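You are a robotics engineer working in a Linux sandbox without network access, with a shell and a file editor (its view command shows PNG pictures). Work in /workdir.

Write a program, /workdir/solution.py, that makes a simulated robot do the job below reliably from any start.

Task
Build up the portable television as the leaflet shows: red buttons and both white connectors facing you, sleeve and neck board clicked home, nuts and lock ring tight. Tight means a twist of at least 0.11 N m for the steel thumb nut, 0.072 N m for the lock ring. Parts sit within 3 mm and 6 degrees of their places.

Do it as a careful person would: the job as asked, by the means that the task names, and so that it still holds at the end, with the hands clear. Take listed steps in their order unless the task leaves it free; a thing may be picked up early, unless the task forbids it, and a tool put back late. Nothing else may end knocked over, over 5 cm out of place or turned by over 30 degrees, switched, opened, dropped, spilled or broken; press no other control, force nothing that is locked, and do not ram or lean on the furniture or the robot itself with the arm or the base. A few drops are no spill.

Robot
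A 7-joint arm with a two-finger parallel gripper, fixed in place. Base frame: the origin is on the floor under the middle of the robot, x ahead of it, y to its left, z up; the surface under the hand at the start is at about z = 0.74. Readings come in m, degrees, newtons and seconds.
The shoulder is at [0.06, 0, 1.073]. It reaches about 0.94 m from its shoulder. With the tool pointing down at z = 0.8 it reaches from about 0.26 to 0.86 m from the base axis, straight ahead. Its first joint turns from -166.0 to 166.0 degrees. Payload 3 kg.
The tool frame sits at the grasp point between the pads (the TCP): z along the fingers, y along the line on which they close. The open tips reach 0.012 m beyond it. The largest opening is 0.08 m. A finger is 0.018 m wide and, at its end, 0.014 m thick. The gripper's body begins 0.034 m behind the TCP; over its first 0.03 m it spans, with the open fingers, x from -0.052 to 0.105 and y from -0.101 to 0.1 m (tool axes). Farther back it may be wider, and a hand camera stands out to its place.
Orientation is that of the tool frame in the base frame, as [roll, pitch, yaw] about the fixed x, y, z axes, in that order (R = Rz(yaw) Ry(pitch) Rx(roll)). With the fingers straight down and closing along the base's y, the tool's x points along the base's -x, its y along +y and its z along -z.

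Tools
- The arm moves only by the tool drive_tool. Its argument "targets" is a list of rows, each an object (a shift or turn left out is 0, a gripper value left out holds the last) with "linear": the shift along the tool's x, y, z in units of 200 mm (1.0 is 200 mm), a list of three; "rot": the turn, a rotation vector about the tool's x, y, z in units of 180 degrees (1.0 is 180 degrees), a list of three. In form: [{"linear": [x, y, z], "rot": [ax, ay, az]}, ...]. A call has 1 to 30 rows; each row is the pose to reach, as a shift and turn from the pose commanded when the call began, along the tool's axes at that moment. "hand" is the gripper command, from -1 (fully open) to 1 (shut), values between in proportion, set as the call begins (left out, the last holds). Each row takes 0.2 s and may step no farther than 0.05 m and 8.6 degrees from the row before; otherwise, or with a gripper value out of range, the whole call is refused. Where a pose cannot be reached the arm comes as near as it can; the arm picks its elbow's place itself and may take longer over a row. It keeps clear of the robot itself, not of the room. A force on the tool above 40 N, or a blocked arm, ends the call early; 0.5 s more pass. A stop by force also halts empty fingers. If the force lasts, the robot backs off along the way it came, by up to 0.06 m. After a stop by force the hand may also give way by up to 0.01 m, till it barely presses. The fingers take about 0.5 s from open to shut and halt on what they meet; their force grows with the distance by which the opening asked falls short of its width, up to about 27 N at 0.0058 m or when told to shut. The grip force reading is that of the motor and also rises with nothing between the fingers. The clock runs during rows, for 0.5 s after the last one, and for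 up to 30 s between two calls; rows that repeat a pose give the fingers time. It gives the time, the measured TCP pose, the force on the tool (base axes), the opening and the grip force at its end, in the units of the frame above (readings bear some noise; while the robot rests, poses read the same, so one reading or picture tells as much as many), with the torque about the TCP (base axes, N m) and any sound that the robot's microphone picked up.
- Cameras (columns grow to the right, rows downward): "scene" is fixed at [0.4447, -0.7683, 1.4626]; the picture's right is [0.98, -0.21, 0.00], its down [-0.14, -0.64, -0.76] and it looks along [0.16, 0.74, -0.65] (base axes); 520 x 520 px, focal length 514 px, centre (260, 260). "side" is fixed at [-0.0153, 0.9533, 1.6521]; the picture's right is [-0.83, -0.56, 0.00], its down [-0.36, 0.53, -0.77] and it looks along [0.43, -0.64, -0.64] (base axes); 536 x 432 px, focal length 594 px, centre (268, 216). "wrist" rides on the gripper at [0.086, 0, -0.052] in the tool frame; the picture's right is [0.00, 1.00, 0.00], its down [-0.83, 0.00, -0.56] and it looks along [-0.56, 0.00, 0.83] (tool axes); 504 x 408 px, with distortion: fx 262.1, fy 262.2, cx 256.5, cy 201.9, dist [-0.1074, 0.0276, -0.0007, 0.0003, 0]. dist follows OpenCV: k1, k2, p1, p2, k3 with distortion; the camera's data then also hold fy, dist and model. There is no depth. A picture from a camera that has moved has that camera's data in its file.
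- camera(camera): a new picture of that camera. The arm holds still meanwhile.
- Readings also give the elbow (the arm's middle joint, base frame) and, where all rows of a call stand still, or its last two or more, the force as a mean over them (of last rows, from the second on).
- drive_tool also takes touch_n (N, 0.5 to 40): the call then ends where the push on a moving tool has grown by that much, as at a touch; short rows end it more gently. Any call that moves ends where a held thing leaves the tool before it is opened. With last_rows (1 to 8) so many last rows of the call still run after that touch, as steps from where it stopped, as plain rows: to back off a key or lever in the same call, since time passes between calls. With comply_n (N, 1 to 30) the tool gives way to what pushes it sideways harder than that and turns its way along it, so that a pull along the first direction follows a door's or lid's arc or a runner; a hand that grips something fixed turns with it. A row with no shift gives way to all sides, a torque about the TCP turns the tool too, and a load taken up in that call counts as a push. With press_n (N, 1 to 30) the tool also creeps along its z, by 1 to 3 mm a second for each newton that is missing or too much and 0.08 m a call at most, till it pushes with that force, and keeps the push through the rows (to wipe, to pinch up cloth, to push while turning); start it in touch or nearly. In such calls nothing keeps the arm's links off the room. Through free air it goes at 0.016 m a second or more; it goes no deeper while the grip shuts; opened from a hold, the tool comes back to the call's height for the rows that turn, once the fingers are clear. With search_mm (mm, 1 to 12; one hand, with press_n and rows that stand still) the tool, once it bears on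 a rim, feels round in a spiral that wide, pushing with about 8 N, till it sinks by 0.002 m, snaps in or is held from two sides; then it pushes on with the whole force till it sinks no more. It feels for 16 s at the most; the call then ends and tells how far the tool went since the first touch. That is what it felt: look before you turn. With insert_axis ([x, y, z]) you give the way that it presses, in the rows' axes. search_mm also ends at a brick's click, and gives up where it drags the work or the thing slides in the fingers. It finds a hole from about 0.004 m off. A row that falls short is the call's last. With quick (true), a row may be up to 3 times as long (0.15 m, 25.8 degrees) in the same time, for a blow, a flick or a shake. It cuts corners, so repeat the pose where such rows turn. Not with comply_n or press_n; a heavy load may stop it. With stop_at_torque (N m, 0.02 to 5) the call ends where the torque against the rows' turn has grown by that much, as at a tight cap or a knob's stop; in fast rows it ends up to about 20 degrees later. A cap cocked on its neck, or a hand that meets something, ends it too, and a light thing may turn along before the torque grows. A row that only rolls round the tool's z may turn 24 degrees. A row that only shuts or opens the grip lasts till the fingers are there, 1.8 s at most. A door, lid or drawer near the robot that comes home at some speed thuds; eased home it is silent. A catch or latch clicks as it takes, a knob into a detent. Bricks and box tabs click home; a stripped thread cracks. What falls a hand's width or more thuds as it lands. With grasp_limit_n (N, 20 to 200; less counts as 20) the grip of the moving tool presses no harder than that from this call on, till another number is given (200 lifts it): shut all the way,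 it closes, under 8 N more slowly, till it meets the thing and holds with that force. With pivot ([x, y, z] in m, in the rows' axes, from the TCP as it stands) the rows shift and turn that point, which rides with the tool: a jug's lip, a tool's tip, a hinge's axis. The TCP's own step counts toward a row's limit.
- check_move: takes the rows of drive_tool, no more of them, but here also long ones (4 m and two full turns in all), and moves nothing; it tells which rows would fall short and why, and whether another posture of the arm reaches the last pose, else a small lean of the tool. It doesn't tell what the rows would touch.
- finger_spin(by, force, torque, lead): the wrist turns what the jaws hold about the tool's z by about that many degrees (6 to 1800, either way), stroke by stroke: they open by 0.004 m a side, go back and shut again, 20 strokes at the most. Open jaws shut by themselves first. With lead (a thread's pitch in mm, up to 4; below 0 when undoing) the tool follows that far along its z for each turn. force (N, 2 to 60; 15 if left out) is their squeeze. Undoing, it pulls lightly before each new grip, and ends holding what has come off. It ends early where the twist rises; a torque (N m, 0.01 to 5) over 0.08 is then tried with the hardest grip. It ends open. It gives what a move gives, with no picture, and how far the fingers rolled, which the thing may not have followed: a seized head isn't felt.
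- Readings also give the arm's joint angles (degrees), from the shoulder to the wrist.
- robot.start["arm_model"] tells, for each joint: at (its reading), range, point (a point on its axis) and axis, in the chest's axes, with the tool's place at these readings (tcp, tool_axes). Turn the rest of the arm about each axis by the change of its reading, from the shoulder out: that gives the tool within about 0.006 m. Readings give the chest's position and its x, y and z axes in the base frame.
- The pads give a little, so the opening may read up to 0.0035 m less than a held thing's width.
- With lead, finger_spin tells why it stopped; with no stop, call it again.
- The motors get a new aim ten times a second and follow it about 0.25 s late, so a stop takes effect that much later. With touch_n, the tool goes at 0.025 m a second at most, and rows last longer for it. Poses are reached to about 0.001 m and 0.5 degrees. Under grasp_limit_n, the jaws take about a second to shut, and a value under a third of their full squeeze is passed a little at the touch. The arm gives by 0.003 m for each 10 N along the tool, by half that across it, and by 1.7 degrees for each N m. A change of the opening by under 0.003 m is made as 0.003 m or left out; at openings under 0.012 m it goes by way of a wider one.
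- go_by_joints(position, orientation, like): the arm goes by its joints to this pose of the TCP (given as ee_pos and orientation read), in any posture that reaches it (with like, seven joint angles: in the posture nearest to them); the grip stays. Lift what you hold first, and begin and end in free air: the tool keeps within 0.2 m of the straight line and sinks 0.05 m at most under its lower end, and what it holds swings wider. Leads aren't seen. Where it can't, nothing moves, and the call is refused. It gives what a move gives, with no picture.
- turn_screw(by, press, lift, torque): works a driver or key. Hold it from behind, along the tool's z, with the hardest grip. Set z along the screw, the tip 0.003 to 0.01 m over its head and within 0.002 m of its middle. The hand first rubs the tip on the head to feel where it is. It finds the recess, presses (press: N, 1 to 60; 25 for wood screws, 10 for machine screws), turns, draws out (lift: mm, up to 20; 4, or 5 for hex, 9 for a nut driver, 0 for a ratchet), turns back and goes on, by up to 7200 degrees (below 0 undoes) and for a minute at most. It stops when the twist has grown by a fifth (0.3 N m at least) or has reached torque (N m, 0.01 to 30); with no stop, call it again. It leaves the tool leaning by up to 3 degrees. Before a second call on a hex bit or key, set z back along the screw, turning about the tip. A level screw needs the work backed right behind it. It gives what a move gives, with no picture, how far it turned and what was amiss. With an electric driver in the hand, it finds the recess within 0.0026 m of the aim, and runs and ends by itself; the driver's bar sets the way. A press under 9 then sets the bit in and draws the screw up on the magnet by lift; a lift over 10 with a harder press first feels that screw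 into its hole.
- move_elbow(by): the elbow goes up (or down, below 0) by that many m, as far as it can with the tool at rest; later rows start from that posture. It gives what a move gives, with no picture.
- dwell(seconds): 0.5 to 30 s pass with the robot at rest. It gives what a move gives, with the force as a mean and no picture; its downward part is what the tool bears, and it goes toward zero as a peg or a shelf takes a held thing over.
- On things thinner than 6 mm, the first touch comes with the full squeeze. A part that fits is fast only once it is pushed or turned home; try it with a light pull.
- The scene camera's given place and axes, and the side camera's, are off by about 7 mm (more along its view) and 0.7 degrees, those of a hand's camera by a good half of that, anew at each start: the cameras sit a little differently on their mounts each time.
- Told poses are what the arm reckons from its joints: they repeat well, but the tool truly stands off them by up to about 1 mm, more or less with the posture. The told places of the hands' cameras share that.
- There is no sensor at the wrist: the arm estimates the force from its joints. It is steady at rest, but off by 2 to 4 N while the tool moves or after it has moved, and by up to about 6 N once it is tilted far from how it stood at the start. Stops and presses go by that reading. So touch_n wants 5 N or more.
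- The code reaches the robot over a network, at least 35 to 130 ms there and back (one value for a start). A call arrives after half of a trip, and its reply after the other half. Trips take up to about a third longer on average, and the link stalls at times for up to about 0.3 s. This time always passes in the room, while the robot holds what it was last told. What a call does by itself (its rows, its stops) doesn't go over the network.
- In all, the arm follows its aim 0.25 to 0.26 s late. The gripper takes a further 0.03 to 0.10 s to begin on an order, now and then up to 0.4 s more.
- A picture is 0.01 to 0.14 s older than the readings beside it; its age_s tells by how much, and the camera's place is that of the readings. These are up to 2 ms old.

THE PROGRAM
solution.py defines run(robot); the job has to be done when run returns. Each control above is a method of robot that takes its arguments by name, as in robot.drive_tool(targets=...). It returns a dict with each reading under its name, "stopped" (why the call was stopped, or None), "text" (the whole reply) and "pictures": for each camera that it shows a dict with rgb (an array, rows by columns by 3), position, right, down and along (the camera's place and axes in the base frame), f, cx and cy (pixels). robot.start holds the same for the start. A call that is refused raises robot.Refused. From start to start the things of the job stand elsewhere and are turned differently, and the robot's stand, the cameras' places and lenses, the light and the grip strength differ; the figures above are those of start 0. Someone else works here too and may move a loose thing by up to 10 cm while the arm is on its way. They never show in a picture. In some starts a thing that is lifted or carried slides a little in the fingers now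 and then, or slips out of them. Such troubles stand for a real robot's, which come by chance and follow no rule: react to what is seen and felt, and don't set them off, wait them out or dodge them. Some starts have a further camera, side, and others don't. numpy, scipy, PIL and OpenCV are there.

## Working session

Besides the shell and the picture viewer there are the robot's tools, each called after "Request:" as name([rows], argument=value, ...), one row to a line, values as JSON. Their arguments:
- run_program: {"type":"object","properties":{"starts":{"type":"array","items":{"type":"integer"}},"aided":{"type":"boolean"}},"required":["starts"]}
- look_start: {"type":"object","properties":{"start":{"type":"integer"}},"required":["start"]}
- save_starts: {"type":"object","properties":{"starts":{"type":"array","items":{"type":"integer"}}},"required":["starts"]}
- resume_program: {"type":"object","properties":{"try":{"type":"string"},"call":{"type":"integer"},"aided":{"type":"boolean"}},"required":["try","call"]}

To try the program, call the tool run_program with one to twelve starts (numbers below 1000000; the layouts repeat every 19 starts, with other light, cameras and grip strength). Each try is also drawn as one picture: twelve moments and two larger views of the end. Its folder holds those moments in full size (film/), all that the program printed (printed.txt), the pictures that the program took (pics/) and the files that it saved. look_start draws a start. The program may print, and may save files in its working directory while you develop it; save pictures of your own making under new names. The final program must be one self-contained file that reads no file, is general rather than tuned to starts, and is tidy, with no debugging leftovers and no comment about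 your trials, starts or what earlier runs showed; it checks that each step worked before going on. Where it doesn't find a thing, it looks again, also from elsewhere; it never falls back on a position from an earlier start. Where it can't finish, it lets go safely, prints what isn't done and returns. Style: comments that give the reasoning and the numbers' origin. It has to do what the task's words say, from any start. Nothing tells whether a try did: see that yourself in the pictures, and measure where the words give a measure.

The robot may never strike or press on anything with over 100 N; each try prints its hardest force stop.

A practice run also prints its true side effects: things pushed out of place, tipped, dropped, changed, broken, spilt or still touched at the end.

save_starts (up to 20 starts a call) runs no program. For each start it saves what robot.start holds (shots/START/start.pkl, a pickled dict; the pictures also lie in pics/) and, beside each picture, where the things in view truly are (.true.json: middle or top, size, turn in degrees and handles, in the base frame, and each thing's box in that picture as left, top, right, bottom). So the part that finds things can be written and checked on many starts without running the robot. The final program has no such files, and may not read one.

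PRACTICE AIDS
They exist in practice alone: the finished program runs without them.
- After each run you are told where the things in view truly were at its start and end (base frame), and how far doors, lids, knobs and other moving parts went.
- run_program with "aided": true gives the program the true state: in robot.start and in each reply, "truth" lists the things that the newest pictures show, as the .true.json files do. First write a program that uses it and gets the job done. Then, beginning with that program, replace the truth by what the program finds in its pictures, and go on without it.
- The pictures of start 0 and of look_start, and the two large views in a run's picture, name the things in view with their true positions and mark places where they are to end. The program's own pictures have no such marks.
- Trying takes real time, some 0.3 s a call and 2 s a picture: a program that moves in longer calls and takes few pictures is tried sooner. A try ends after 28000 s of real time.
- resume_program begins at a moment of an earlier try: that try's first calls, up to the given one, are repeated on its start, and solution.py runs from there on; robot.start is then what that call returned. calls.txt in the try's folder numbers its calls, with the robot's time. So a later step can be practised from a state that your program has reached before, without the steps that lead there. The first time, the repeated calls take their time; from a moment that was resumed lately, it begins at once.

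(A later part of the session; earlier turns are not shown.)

Request:
run_program(starts=[199999,200001,200002,200005,200006,200010,200012,200013,200014,200022,200026,200028])

```text
start 199999: the program ran to its end; ended at 994 s after 680 calls; force stops 0; side effects: none; picture: runs/051_start199999/film.png
truly, at the start (base frame, m): oval speaker middle [0.388, 0.101, 0.754], turned 7.0 degrees; button board middle [0.711, -0.27, 0.768], turned -90.0 degrees; degaussing loop middle [0.482, 0.328, 0.744], turned 97.0 degrees; deflection yoke middle [0.787, 0.274, 0.766], turned 161.0 degrees; yoke clamp middle [0.769, -0.193, 0.745], turned -110.0 degrees; purity ring middle [0.635, -0.31, 0.761], turned -90.0 degrees; purity ring middle [0.555, -0.24, 0.761], turned -90.0 degrees; four-pole ring middle [0.555, -0.38, 0.761], turned -90.0 degrees; four-pole ring middle [0.635, -0.24, 0.761], turned -90.0 degrees; six-pole ring middle [0.555, -0.31, 0.761], turned -90.0 degrees; six-pole ring middle [0.635, -0.38, 0.761], turned -90.0 degrees; steel thumb nut middle [0.781, 0.057, 0.748], turned -54.0 degrees; steel thumb nut middle [0.86, 0.1, 0.748], turned -60.0 degrees; magnet sleeve middle [0.762, -0.302, 0.755], turned 56.0 degrees; lock ring middle [0.746, -0.446, 0.745], turned -48.0 degrees; neck board middle [0.819, 0.174, 0.751], turned -32.0 degrees
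truly, at the end (base frame, m): oval speaker middle [0.625, -0.126, 0.766], turned 90.0 degrees; button board middle [0.529, 0.019, 0.764], turned -90.0 degrees; degaussing loop middle [0.624, 0.018, 0.784], turned 90.0 degrees; deflection yoke middle [0.625, 0.019, 0.888], turned -90.0 degrees; yoke clamp middle [0.625, 0.014, 0.907], turned -90.0 degrees; purity ring middle [0.625, 0.018, 0.92], turned -90.0 degrees; purity ring middle [0.625, 0.018, 0.922], turned -90.0 degrees; four-pole ring middle [0.625, 0.018, 0.925], turned -90.0 degrees; four-pole ring middle [0.625, 0.018, 0.928], turned -90.0 degrees; six-pole ring middle [0.625, 0.019, 0.933], turned -90.0 degrees; six-pole ring middle [0.625, 0.019, 0.931], turned -90.0 degrees; steel thumb nut middle [0.675, -0.126, 0.762], turned -139.0 degrees; steel thumb nut middle [0.575, -0.126, 0.762], turned 135.0 degrees; magnet sleeve middle [0.625, 0.019, 0.929], turned 161.0 degrees; lock ring middle [0.625, 0.019, 0.94], turned -172.0 degrees; neck board middle [0.625, 0.019, 0.973], turned -90.0 degrees
end 994 s, 67 pictures

start 200001: the program ran to its end; ended at 1027 s after 667 calls; force stops 0; side effects: none; picture: runs/051_start200001/film.png
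truly, at the start (base frame, m): oval speaker middle [0.764, 0.185, 0.754], turned -84.0 degrees; button board middle [0.711, -0.27, 0.768], turned -90.0 degrees; degaussing loop middle [0.548, 0.352, 0.744], turned 70.0 degrees; deflection yoke middle [0.799, 0.334, 0.766], turned -66.0 degrees; yoke clamp middle [0.709, -0.449, 0.745], turned 168.0 degrees; purity ring middle [0.635, -0.31, 0.761], turned -90.0 degrees; purity ring middle [0.555, -0.24, 0.761], turned -90.0 degrees; four-pole ring middle [0.555, -0.38, 0.761], turned -90.0 degrees; four-pole ring middle [0.635, -0.24, 0.761], turned -90.0 degrees; six-pole ring middle [0.555, -0.31, 0.761], turned -90.0 degrees; six-pole ring middle [0.635, -0.38, 0.761], turned -90.0 degrees; steel thumb nut middle [0.479, -0.221, 0.748], turned -128.0 degrees; steel thumb nut middle [0.418, -0.013, 0.748], turned 149.0 degrees; magnet sleeve middle [0.765, -0.319, 0.755], turned 20.0 degrees; lock ring middle [0.356, -0.273, 0.745], turned 162.0 degrees; neck board middle [0.885, 0.165, 0.751], turned -60.0 degrees
truly, at the end (base frame, m): oval speaker middle [0.625, -0.124, 0.766], turned -90.0 degrees; button board middle [0.529, 0.021, 0.764], turned -90.0 degrees; degaussing loop middle [0.625, 0.02, 0.784], turned -90.0 degrees; deflection yoke middle [0.625, 0.02, 0.888], turned -90.0 degrees; yoke clamp middle [0.625, 0.016, 0.907], turned -90.0 degrees; purity ring middle [0.626, 0.02, 0.92], turned -90.0 degrees; purity ring middle [0.625, 0.02, 0.922], turned -90.0 degrees; four-pole ring middle [0.625, 0.02, 0.925], turned -90.0 degrees; four-pole ring middle [0.625, 0.021, 0.928], turned -89.0 degrees; six-pole ring middle [0.625, 0.021, 0.933], turned -89.0 degrees; six-pole ring middle [0.625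, 0.021, 0.931], turned -89.0 degrees; steel thumb nut middle [0.575, -0.125, 0.762], turned -44.0 degrees; steel thumb nut middle [0.675, -0.125, 0.762], turned -162.0 degrees; magnet sleeve middle [0.625, 0.02, 0.929], turned 125.0 degrees; lock ring middle [0.625, 0.02, 0.94], turned -91.0 degrees; neck board middle [0.625, 0.02, 0.973], turned -90.0 degrees
end 1027 s, 67 pictures

start 200002: the program ran to its end; ended at 1162 s after 781 calls; force stops 1, the hardest at 40 N; side effects: none; picture: runs/051_start200002/film.png
truly, at the start (base frame, m): oval speaker middle [0.766, 0.224, 0.754], turned -95.0 degrees; button board middle [0.711, -0.27, 0.768], turned -90.0 degrees; degaussing loop middle [0.531, 0.289, 0.744], turned 35.0 degrees; deflection yoke middle [0.725, 0.329, 0.766], turned 138.0 degrees; yoke clamp middle [0.778, -0.235, 0.745], turned -97.0 degrees; purity ring middle [0.635, -0.31, 0.761], turned -90.0 degrees; purity ring middle [0.555, -0.24, 0.761], turned -90.0 degrees; four-pole ring middle [0.555, -0.38, 0.761], turned -90.0 degrees; four-pole ring middle [0.635, -0.24, 0.761], turned -90.0 degrees; six-pole ring middle [0.555, -0.31, 0.761], turned -90.0 degrees; six-pole ring middle [0.635, -0.38, 0.761], turned -90.0 degrees; steel thumb nut middle [0.79, 0.077, 0.748], turned 86.0 degrees; steel thumb nut middle [0.774, -0.313, 0.748], turned 52.0 degrees; magnet sleeve middle [0.784, -0.114, 0.755], turned -53.0 degrees; lock ring middle [0.767, -0.443, 0.745], turned -98.0 degrees; neck board middle [0.87, 0.091, 0.751], turned 49.0 degrees
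truly, at the end (base frame, m): oval speaker middle [0.625, -0.124, 0.766], turned -90.0 degrees; button board middle [0.529, 0.021, 0.764], turned -90.0 degrees; degaussing loop middle [0.623, 0.02, 0.784], turned -90.0 degrees; deflection yoke middle [0.625, 0.02, 0.888], turned -90.0 degrees; yoke clamp middle [0.624, 0.016, 0.907], turned -91.0 degrees; purity ring middle [0.624, 0.02, 0.92], turned -90.0 degrees; purity ring middle [0.625, 0.02, 0.922], turned -90.0 degrees; four-pole ring middle [0.625, 0.02, 0.925], turned -90.0 degrees; four-pole ring middle [0.625, 0.02, 0.928], turned -90.0 degrees; six-pole ring middle [0.625, 0.02, 0.933], turned -89.0 degrees; six-pole ring middle [0.625, 0.02, 0.931], turned -90.0 degrees; steel thumb nut middle [0.575, -0.125, 0.762], turned -145.0 degrees; steel thumb nut middle [0.675, -0.125, 0.762], turned 126.0 degrees; magnet sleeve middle [0.625, 0.02, 0.929], turned 37.0 degrees; lock ring middle [0.625, 0.02, 0.94], turned 160.0 degrees; neck board middle [0.625, 0.02, 0.973], turned -90.0 degrees
degaussing loop: the arm met something
neck board: it slipped from the fingers
end 1162 s, 97 pictures

start 200005: the program ran to its end; ended at 1039 s after 669 calls; force stops 0; side effects: none; picture: runs/051_start200005/film.png
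truly, at the start (base frame, m): oval speaker middle [0.723, 0.157, 0.754], turned -171.0 degrees; button board middle [0.711, -0.37, 0.768], turned -90.0 degrees; degaussing loop middle [0.54, 0.203, 0.744], turned 99.0 degrees; deflection yoke middle [0.711, 0.295, 0.766], turned 142.0 degrees; yoke clamp middle [0.772, -0.142, 0.745], turned 47.0 degrees; purity ring middle [0.635, -0.41, 0.761], turned -90.0 degrees; purity ring middle [0.555, -0.34, 0.761], turned -90.0 degrees; four-pole ring middle [0.555, -0.48, 0.761], turned -90.0 degrees; four-pole ring middle [0.635, -0.34, 0.761], turned -90.0 degrees; six-pole ring middle [0.555, -0.41, 0.761], turned -90.0 degrees; six-pole ring middle [0.635, -0.48, 0.761], turned -90.0 degrees; steel thumb nut middle [0.637, -0.297, 0.748], turned 34.0 degrees; steel thumb nut middle [0.77, -0.213, 0.748], turned -143.0 degrees; magnet sleeve middle [0.626, -0.538, 0.755], turned 9.0 degrees; lock ring middle [0.763, -0.395, 0.745], turned -57.0 degrees; neck board middle [0.79, -0.002, 0.751], turned -43.0 degrees
truly, at the end (base frame, m): oval speaker middle [0.625, -0.224, 0.766], turned -90.0 degrees; button board middle [0.529, -0.08, 0.764], turned -90.0 degrees; degaussing loop middle [0.623, -0.08, 0.784], turned 90.0 degrees; deflection yoke middle [0.625, -0.079, 0.888], turned -90.0 degrees; yoke clamp middle [0.625, -0.083, 0.907], turned -89.0 degrees; purity ring middle [0.625, -0.079, 0.92], turned -89.0 degrees; purity ring middle [0.625, -0.08, 0.922], turned -90.0 degrees; four-pole ring middle [0.625, -0.08, 0.925], turned -90.0 degrees; four-pole ring middle [0.625, -0.08, 0.928], turned -91.0 degrees; six-pole ring middle [0.625, -0.08, 0.933], turned -90.0 degrees; six-pole ring middle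 [0.624, -0.08, 0.931], turned -90.0 degrees; steel thumb nut middle [0.675, -0.225, 0.762], turned 10.0 degrees; steel thumb nut middle [0.575, -0.225, 0.762], turned -78.0 degrees; magnet sleeve middle [0.625, -0.08, 0.929], turned 54.0 degrees; lock ring middle [0.625, -0.08, 0.94], turned -175.0 degrees; neck board middle [0.625, -0.08, 0.973], turned -90.0 degrees
end 1039 s, 67 pictures

start 200006: the program ran to its end; ended at 1145 s after 739 calls; force stops 0; side effects: none; picture: runs/051_start200006/film.png
truly, at the start (base frame, m): oval speaker middle [0.858, 0.26, 0.754], turned -162.0 degrees; button board middle [0.711, -0.27, 0.768], turned -90.0 degrees; degaussing loop middle [0.551, 0.282, 0.744], turned 69.0 degrees; deflection yoke middle [0.724, 0.331, 0.766], turned 141.0 degrees; yoke clamp middle [0.789, -0.168, 0.745], turned -7.0 degrees; purity ring middle [0.637, -0.31, 0.761], turned -97.0 degrees; purity ring middle [0.555, -0.24, 0.761], turned -90.0 degrees; four-pole ring middle [0.555, -0.38, 0.761], turned -90.0 degrees; four-pole ring middle [0.635, -0.24, 0.761], turned -90.0 degrees; six-pole ring middle [0.555, -0.31, 0.761], turned -90.0 degrees; six-pole ring middle [0.635, -0.38, 0.761], turned -90.0 degrees; steel thumb nut middle [0.772, 0.103, 0.748], turned -147.0 degrees; steel thumb nut middle [0.853, 0.09, 0.748], turned 143.0 degrees; magnet sleeve middle [0.764, -0.348, 0.755], turned -153.0 degrees; lock ring middle [0.661, -0.453, 0.745], turned 15.0 degrees; neck board middle [0.787, -0.002, 0.751], turned -74.0 degrees
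truly, at the end (base frame, m): oval speaker middle [0.625, -0.123, 0.766], turned -90.0 degrees; button board middle [0.529, 0.021, 0.764], turned -90.0 degrees; degaussing loop middle [0.624, 0.02, 0.784], turned -90.0 degrees; deflection yoke middle [0.625, 0.021, 0.888], turned -90.0 degrees; yoke clamp middle [0.625, 0.018, 0.907], turned -90.0 degrees; purity ring middle [0.625, 0.021, 0.92], turned -91.0 degrees; purity ring middle [0.625, 0.021, 0.922], turned -91.0 degrees; four-pole ring middle [0.625, 0.021, 0.928], turned -91.0 degrees; four-pole ring middle [0.625, 0.021, 0.925], turned -91.0 degrees; six-pole ring middle [0.625, 0.021, 0.933], turned -91.0 degrees; six-pole ring middle [0.625, 0.021, 0.931], turned -91.0 degrees; steel thumb nut middle [0.675, -0.124, 0.762], turned -106.0 degrees; steel thumb nut middle [0.575, -0.124, 0.762], turned 179.0 degrees; magnet sleeve middle [0.625, 0.021, 0.929], turned -47.0 degrees; lock ring middle [0.625, 0.021, 0.94], turned 59.0 degrees; neck board middle [0.625, 0.021, 0.973], turned -90.0 degrees
degaussing loop: it slipped from the fingers
end 1145 s, 83 pictures

start 200010: the program ran to its end; ended at 1036 s after 677 calls; force stops 0; side effects: none; picture: runs/051_start200010/film.png
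truly, at the start (base frame, m): oval speaker middle [0.875, 0.239, 0.754], turned -119.0 degrees; button board middle [0.711, -0.27, 0.768], turned -90.0 degrees; degaussing loop middle [0.42, 0.272, 0.744], turned 102.0 degrees; deflection yoke middle [0.682, 0.256, 0.766], turned 106.0 degrees; yoke clamp middle [0.735, -0.429, 0.745], turned 139.0 degrees; purity ring middle [0.636, -0.308, 0.761], turned -87.0 degrees; purity ring middle [0.555, -0.24, 0.761], turned -90.0 degrees; four-pole ring middle [0.556, -0.379, 0.761], turned -88.0 degrees; four-pole ring middle [0.635, -0.24, 0.761], turned -90.0 degrees; six-pole ring middle [0.555, -0.31, 0.761], turned -90.0 degrees; six-pole ring middle [0.635, -0.38, 0.761], turned -90.0 degrees; steel thumb nut middle [0.748, 0.172, 0.748], turned -171.0 degrees; steel thumb nut middle [0.461, -0.17, 0.748], turned 29.0 degrees; magnet sleeve middle [0.451, -0.375, 0.755], turned -24.0 degrees; lock ring middle [0.633, -0.447, 0.745], turned 45.0 degrees; neck board middle [0.81, 0.121, 0.751], turned 63.0 degrees
truly, at the end (base frame, m): oval speaker middle [0.625, -0.126, 0.766], turned 90.0 degrees; button board middle [0.529, 0.019, 0.764], turned -90.0 degrees; degaussing loop middle [0.624, 0.018, 0.784], turned 90.0 degrees; deflection yoke middle [0.625, 0.019, 0.888], turned -89.0 degrees; yoke clamp middle [0.625, 0.016, 0.907], turned -90.0 degrees; purity ring middle [0.625, 0.019, 0.922], turned -90.0 degrees; purity ring middle [0.625, 0.019, 0.92], turned -90.0 degrees; four-pole ring middle [0.625, 0.019, 0.925], turned -90.0 degrees; four-pole ring middle [0.625, 0.019, 0.928], turned -90.0 degrees; six-pole ring middle [0.625, 0.019, 0.933], turned -90.0 degrees; six-pole ring middle [0.625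, 0.019, 0.931], turned -90.0 degrees; steel thumb nut middle [0.675, -0.126, 0.762], turned -144.0 degrees; steel thumb nut middle [0.575, -0.126, 0.762], turned 100.0 degrees; magnet sleeve middle [0.625, 0.019, 0.929], turned 97.0 degrees; lock ring middle [0.625, 0.019, 0.94], turned 75.0 degrees; neck board middle [0.625, 0.019, 0.973], turned -90.0 degrees
end 1036 s, 68 pictures

start 200012: the program ran to its end; ended at 1017 s after 687 calls; force stops 0; side effects: none; picture: runs/051_start200012/film.png
truly, at the start (base frame, m): oval speaker middle [0.782, 0.157, 0.754], turned -169.0 degrees; button board middle [0.711, -0.27, 0.768], turned -90.0 degrees; degaussing loop middle [0.513, 0.347, 0.744], turned 73.0 degrees; deflection yoke middle [0.837, 0.286, 0.766], turned -11.0 degrees; yoke clamp middle [0.389, -0.046, 0.745], turned 10.0 degrees; purity ring middle [0.635, -0.31, 0.761], turned -90.0 degrees; purity ring middle [0.555, -0.24, 0.761], turned -90.0 degrees; four-pole ring middle [0.555, -0.378, 0.761], turned -92.0 degrees; four-pole ring middle [0.635, -0.24, 0.761], turned -90.0 degrees; six-pole ring middle [0.555, -0.31, 0.761], turned -90.0 degrees; six-pole ring middle [0.635, -0.38, 0.761], turned -90.0 degrees; steel thumb nut middle [0.685, 0.168, 0.748], turned 1.0 degrees; steel thumb nut middle [0.789, -0.301, 0.748], turned -29.0 degrees; magnet sleeve middle [0.492, -0.453, 0.755], turned 53.0 degrees; lock ring middle [0.787, -0.399, 0.745], turned 128.0 degrees; neck board middle [0.777, -0.018, 0.751], turned -54.0 degrees
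truly, at the end (base frame, m): oval speaker middle [0.626, -0.124, 0.766], turned -90.0 degrees; button board middle [0.529, 0.02, 0.764], turned -90.0 degrees; degaussing loop middle [0.626, 0.019, 0.784], turned -90.0 degrees; deflection yoke middle [0.626, 0.02, 0.888], turned -90.0 degrees; yoke clamp middle [0.626, 0.016, 0.907], turned -90.0 degrees; purity ring middle [0.626, 0.02, 0.92], turned -90.0 degrees; purity ring middle [0.625, 0.02, 0.922], turned -90.0 degrees; four-pole ring middle [0.625, 0.02, 0.925], turned -90.0 degrees; four-pole ring middle [0.626, 0.02, 0.928], turned -90.0 degrees; six-pole ring middle [0.625, 0.02, 0.933], turned -90.0 degrees; six-pole ring middle [0.625, 0.02, 0.931], turned -90.0 degrees; steel thumb nut middle [0.675, -0.125, 0.762], turned 172.0 degrees; steel thumb nut middle [0.575, -0.125, 0.762], turned 54.0 degrees; magnet sleeve middle [0.625, 0.02, 0.929], turned 173.0 degrees; lock ring middle [0.625, 0.02, 0.94], turned 26.0 degrees; neck board middle [0.625, 0.02, 0.973], turned -90.0 degrees
end 1017 s, 68 pictures

start 200013: the program ran to its end; ended at 1795 s after 1069 calls; force stops 0; side effects: none; picture: runs/051_start200013/film.png
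truly, at the start (base frame, m): oval speaker middle [0.758, 0.3, 0.754], turned -81.0 degrees; button board middle [0.711, -0.22, 0.768], turned -90.0 degrees; degaussing loop middle [0.551, 0.369, 0.744], turned 49.0 degrees; deflection yoke middle [0.737, 0.441, 0.766], turned 73.0 degrees; yoke clamp middle [0.773, -0.203, 0.745], turned -97.0 degrees; purity ring middle [0.635, -0.26, 0.761], turned -90.0 degrees; purity ring middle [0.555, -0.19, 0.761], turned -90.0 degrees; four-pole ring middle [0.555, -0.33, 0.761], turned -90.0 degrees; four-pole ring middle [0.635, -0.19, 0.761], turned -90.0 degrees; six-pole ring middle [0.555, -0.26, 0.761], turned -90.0 degrees; six-pole ring middle [0.635, -0.33, 0.761], turned -90.0 degrees; steel thumb nut middle [0.757, 0.031, 0.748], turned 20.0 degrees; steel thumb nut middle [0.754, 0.179, 0.748], turned 60.0 degrees; magnet sleeve middle [0.764, -0.267, 0.755], turned 172.0 degrees; lock ring middle [0.559, -0.402, 0.745], turned -115.0 degrees; neck board middle [0.868, 0.206, 0.751], turned -75.0 degrees
truly, at the end (base frame, m): oval speaker middle [0.623, -0.075, 0.766], turned -90.0 degrees; button board middle [0.528, 0.07, 0.764], turned -91.0 degrees; degaussing loop middle [0.624, 0.07, 0.784], turned -91.0 degrees; deflection yoke middle [0.624, 0.07, 0.888], turned -90.0 degrees; yoke clamp middle [0.623, 0.066, 0.907], turned -91.0 degrees; purity ring middle [0.635, -0.26, 0.761], turned -90.0 degrees; purity ring middle [0.555, -0.19, 0.761], turned -90.0 degrees; four-pole ring middle [0.555, -0.33, 0.761], turned -90.0 degrees; four-pole ring middle [0.635, -0.19, 0.761], turned -90.0 degrees; six-pole ring middle [0.555, -0.26, 0.761], turned -90.0 degrees; six-pole ring middle [0.635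, -0.33, 0.761], turned -90.0 degrees; steel thumb nut middle [0.673, -0.076, 0.762], turned 61.0 degrees; steel thumb nut middle [0.573, -0.075, 0.762], turned 173.0 degrees; magnet sleeve middle [0.764, -0.267, 0.755], turned 172.0 degrees; lock ring middle [0.559, -0.402, 0.745], turned -115.0 degrees; neck board middle [0.868, 0.206, 0.751], turned -75.0 degrees
button board: it is not where it was
button board: it is not where it was
button board: it is not where it was
speaker: it slipped from the fingers
thumb nut: it slipped from the fingers
yoke: it slipped from the fingers
yoke: it slipped from the fingers
yoke: it is not where it was
sleeve: it is not where it was
sleeve: it is not where it was
sleeve: it is not where it was
sleeve: it is not where it was
sleeve: it is not where it was
end 1795 s, 221 pictures

start 200014: the program ran to its end; ended at 1092 s after 722 calls; force stops 0; side effects: none; picture: runs/051_start200014/film.png
truly, at the start (base frame, m): oval speaker middle [0.622, 0.203, 0.754], turned -97.0 degrees; button board middle [0.711, -0.27, 0.768], turned -90.0 degrees; degaussing loop middle [0.704, 0.383, 0.744], turned 26.0 degrees; deflection yoke middle [0.909, 0.215, 0.766], turned 61.0 degrees; yoke clamp middle [0.779, -0.422, 0.745], turned 89.0 degrees; purity ring middle [0.636, -0.311, 0.761], turned -90.0 degrees; purity ring middle [0.555, -0.24, 0.761], turned -90.0 degrees; four-pole ring middle [0.555, -0.38, 0.761], turned -90.0 degrees; four-pole ring middle [0.635, -0.24, 0.761], turned -90.0 degrees; six-pole ring middle [0.555, -0.31, 0.761], turned -90.0 degrees; six-pole ring middle [0.635, -0.38, 0.761], turned -90.0 degrees; steel thumb nut middle [0.842, 0.038, 0.748], turned 18.0 degrees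; steel thumb nut middle [0.798, -0.081, 0.748], turned -121.0 degrees; magnet sleeve middle [0.774, -0.166, 0.755], turned -46.0 degrees; lock ring middle [0.421, -0.447, 0.745], turned -99.0 degrees; neck board middle [0.79, 0.155, 0.751], turned 25.0 degrees
truly, at the end (base frame, m): oval speaker middle [0.625, -0.124, 0.766], turned -90.0 degrees; button board middle [0.529, 0.02, 0.764], turned -90.0 degrees; degaussing loop middle [0.624, 0.02, 0.784], turned -90.0 degrees; deflection yoke middle [0.626, 0.021, 0.888], turned -90.0 degrees; yoke clamp middle [0.626, 0.017, 0.907], turned -90.0 degrees; purity ring middle [0.625, 0.02, 0.92], turned -91.0 degrees; purity ring middle [0.625, 0.02, 0.922], turned -91.0 degrees; four-pole ring middle [0.625, 0.02, 0.925], turned -91.0 degrees; four-pole ring middle [0.625, 0.021, 0.928], turned -90.0 degrees; six-pole ring middle [0.625, 0.021, 0.933], turned -90.0 degrees; six-pole ring middle [0.625, 0.021, 0.931], turned -90.0 degrees; steel thumb nut middle [0.575, -0.125, 0.762], turned 29.0 degrees; steel thumb nut middle [0.675, -0.125, 0.762], turned -51.0 degrees; magnet sleeve middle [0.625, 0.02, 0.929], turned 44.0 degrees; lock ring middle [0.625, 0.02, 0.94], turned 4.0 degrees; neck board middle [0.625, 0.02, 0.973], turned -90.0 degrees
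speaker: it is not where it was
end 1092 s, 82 pictures

start 200022: the program ran to its end; ended at 1135 s after 743 calls; force stops 0; side effects: none; picture: runs/051_start200022/film.png
truly, at the start (base frame, m): oval speaker middle [0.939, 0.079, 0.754], turned 168.0 degrees; button board middle [0.711, -0.37, 0.768], turned -90.0 degrees; degaussing loop middle [0.577, 0.163, 0.744], turned 79.0 degrees; deflection yoke middle [0.748, 0.255, 0.766], turned -90.0 degrees; yoke clamp middle [0.616, -0.545, 0.745], turned 90.0 degrees; purity ring middle [0.635, -0.41, 0.761], turned -90.0 degrees; purity ring middle [0.555, -0.34, 0.761], turned -90.0 degrees; four-pole ring middle [0.555, -0.48, 0.761], turned -90.0 degrees; four-pole ring middle [0.635, -0.34, 0.761], turned -90.0 degrees; six-pole ring middle [0.555, -0.41, 0.761], turned -90.0 degrees; six-pole ring middle [0.635, -0.48, 0.761], turned -90.0 degrees; steel thumb nut middle [0.766, -0.29, 0.748], turned -111.0 degrees; steel thumb nut middle [0.769, -0.356, 0.748], turned -6.0 degrees; magnet sleeve middle [0.792, -0.429, 0.755], turned -93.0 degrees; lock ring middle [0.752, -0.543, 0.745], turned -83.0 degrees; neck board middle [0.834, 0.033, 0.751], turned 139.0 degrees
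truly, at the end (base frame, m): oval speaker middle [0.625, -0.226, 0.766], turned 90.0 degrees; button board middle [0.529, -0.08, 0.764], turned -90.0 degrees; degaussing loop middle [0.624, -0.082, 0.784], turned 90.0 degrees; deflection yoke middle [0.625, -0.081, 0.888], turned -90.0 degrees; yoke clamp middle [0.625, -0.085, 0.907], turned -90.0 degrees; purity ring middle [0.625, -0.081, 0.922], turned -90.0 degrees; purity ring middle [0.625, -0.081, 0.92], turned -90.0 degrees; four-pole ring middle [0.625, -0.081, 0.925], turned -90.0 degrees; four-pole ring middle [0.625, -0.081, 0.928], turned -90.0 degrees; six-pole ring middle [0.625, -0.081, 0.933], turned -90.0 degrees; six-pole ring middle [0.625, -0.081, 0.931], turned -90.0 degrees; steel thumb nut middle [0.675, -0.226, 0.762], turned -41.0 degrees; steel thumb nut middle [0.575, -0.226, 0.762], turned 73.0 degrees; magnet sleeve middle [0.625, -0.081, 0.929], turned -168.0 degrees; lock ring middle [0.625, -0.081, 0.94], turned -100.0 degrees; neck board middle [0.625, -0.081, 0.973], turned -90.0 degrees
speaker: it is not where it was
end 1135 s, 83 pictures

start 200026: the program ran to its end; ended at 1193 s after 815 calls; force stops 0; side effects: none; picture: runs/051_start200026/film.png
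truly, at the start (base frame, m): oval speaker middle [0.751, 0.256, 0.754], turned 86.0 degrees; button board middle [0.711, -0.27, 0.768], turned -90.0 degrees; degaussing loop middle [0.515, 0.309, 0.744], turned 104.0 degrees; deflection yoke middle [0.753, 0.406, 0.766], turned -61.0 degrees; yoke clamp middle [0.36, -0.25, 0.745], turned -103.0 degrees; purity ring middle [0.635, -0.31, 0.761], turned -90.0 degrees; purity ring middle [0.555, -0.24, 0.761], turned -90.0 degrees; four-pole ring middle [0.555, -0.38, 0.761], turned -90.0 degrees; four-pole ring middle [0.635, -0.24, 0.761], turned -90.0 degrees; six-pole ring middle [0.555, -0.31, 0.761], turned -90.0 degrees; six-pole ring middle [0.635, -0.38, 0.761], turned -90.0 degrees; steel thumb nut middle [0.443, 0.021, 0.748], turned -56.0 degrees; steel thumb nut middle [0.755, -0.141, 0.748], turned 69.0 degrees; magnet sleeve middle [0.815, -0.441, 0.755], turned 159.0 degrees; lock ring middle [0.434, -0.399, 0.745], turned 92.0 degrees; neck board middle [0.907, 0.126, 0.751], turned 142.0 degrees
truly, at the end (base frame, m): oval speaker middle [0.624, -0.124, 0.766], turned 90.0 degrees; button board middle [0.529, 0.021, 0.764], turned -90.0 degrees; degaussing loop middle [0.624, 0.02, 0.784], turned 90.0 degrees; deflection yoke middle [0.625, 0.021, 0.888], turned -90.0 degrees; yoke clamp middle [0.624, 0.017, 0.907], turned -90.0 degrees; purity ring middle [0.625, 0.02, 0.92], turned -90.0 degrees; purity ring middle [0.625, 0.02, 0.922], turned -90.0 degrees; four-pole ring middle [0.625, 0.02, 0.928], turned -90.0 degrees; four-pole ring middle [0.625, 0.02, 0.925], turned -90.0 degrees; six-pole ring middle [0.625, 0.02, 0.933], turned -92.0 degrees; six-pole ring middle [0.625, 0.02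, 0.931], turned -92.0 degrees; steel thumb nut middle [0.675, -0.125, 0.762], turned -2.0 degrees; steel thumb nut middle [0.575, -0.125, 0.762], turned 149.0 degrees; magnet sleeve middle [0.625, 0.02, 0.929], turned 114.0 degrees; lock ring middle [0.625, 0.02, 0.94], turned -162.0 degrees; neck board middle [0.907, 0.126, 0.751], turned 142.0 degrees
neck board: the hand cannot get at it
neck board: the hand cannot get at it
neck board: the hand cannot get at it
neck board: the hand cannot get at it
neck board: the hand cannot get at it
end 1193 s, 120 pictures

start 200028: the program ran to its end; ended at 1108 s after 747 calls; force stops 0; side effects: none; picture: runs/051_start200028/film.png
truly, at the start (base frame, m): oval speaker middle [0.879, 0.045, 0.754], turned 13.0 degrees; button board middle [0.711, -0.37, 0.768], turned -90.0 degrees; degaussing loop middle [0.436, 0.155, 0.744], turned -166.0 degrees; deflection yoke middle [0.828, 0.193, 0.766], turned -102.0 degrees; yoke clamp middle [0.44, -0.424, 0.745], turned 118.0 degrees; purity ring middle [0.634, -0.409, 0.761], turned -82.0 degrees; purity ring middle [0.555, -0.34, 0.761], turned -90.0 degrees; four-pole ring middle [0.555, -0.48, 0.761], turned -90.0 degrees; four-pole ring middle [0.635, -0.34, 0.761], turned -90.0 degrees; six-pole ring middle [0.555, -0.41, 0.761], turned -90.0 degrees; six-pole ring middle [0.635, -0.48, 0.761], turned -90.0 degrees; steel thumb nut middle [0.8, -0.149, 0.748], turned 41.0 degrees; steel thumb nut middle [0.481, -0.263, 0.748], turned 126.0 degrees; magnet sleeve middle [0.794, -0.249, 0.755], turned -18.0 degrees; lock ring middle [0.699, -0.547, 0.745], turned 149.0 degrees; neck board middle [0.771, -0.089, 0.751], turned 163.0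 degrees
truly, at the end (base frame, m): oval speaker middle [0.627, -0.224, 0.766], turned 90.0 degrees; button board middle [0.53, -0.079, 0.764], turned -90.0 degrees; degaussing loop middle [0.625, -0.08, 0.784], turned 90.0 degrees; deflection yoke middle [0.627, -0.079, 0.888], turned -90.0 degrees; yoke clamp middle [0.627, -0.083, 0.907], turned -90.0 degrees; purity ring middle [0.627, -0.079, 0.92], turned -90.0 degrees; purity ring middle [0.627, -0.079, 0.922], turned -90.0 degrees; four-pole ring middle [0.627, -0.079, 0.925], turned -90.0 degrees; four-pole ring middle [0.627, -0.079, 0.928], turned -90.0 degrees; six-pole ring middle [0.627, -0.079, 0.933], turned -90.0 degrees; six-pole ring middle [0.627, -0.079, 0.931], turned -90.0 degrees; steel thumb nut middle [0.577, -0.224, 0.762], turned 114.0 degrees; steel thumb nut middle [0.677, -0.224, 0.762], turned -150.0 degrees; magnet sleeve middle [0.626, -0.079, 0.929], turned 86.0 degrees; lock ring middle [0.626, -0.079, 0.94], turned 137.0 degrees; neck board middle [0.626, -0.079, 0.973], turned -90.0 degrees
end 1108 s, 70 pictures
```

```bash
cd /workdir && cp -r src src_051 && wc -l src/* && ls runs | tail -20
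```

```text
   14 src/0_head.py
  200 src/1_geom.py
  278 src/2_arm.py
  257 src/3_vision.py
  119 src/4_parts.py
  586 src/5_job.py
  118 src/dev.py
   49 src/t_world.py
 1621 total
048_start100030
048_start100031
049_start1920
049_start1921
049_start1922
049_start1923
050_start1921
050_start1922
051_start199999
051_start200001
051_start200002
051_start200005
051_start200006
051_start200010
051_start200012
051_start200013
051_start200014
051_start200022
051_start200026
051_start200028
```

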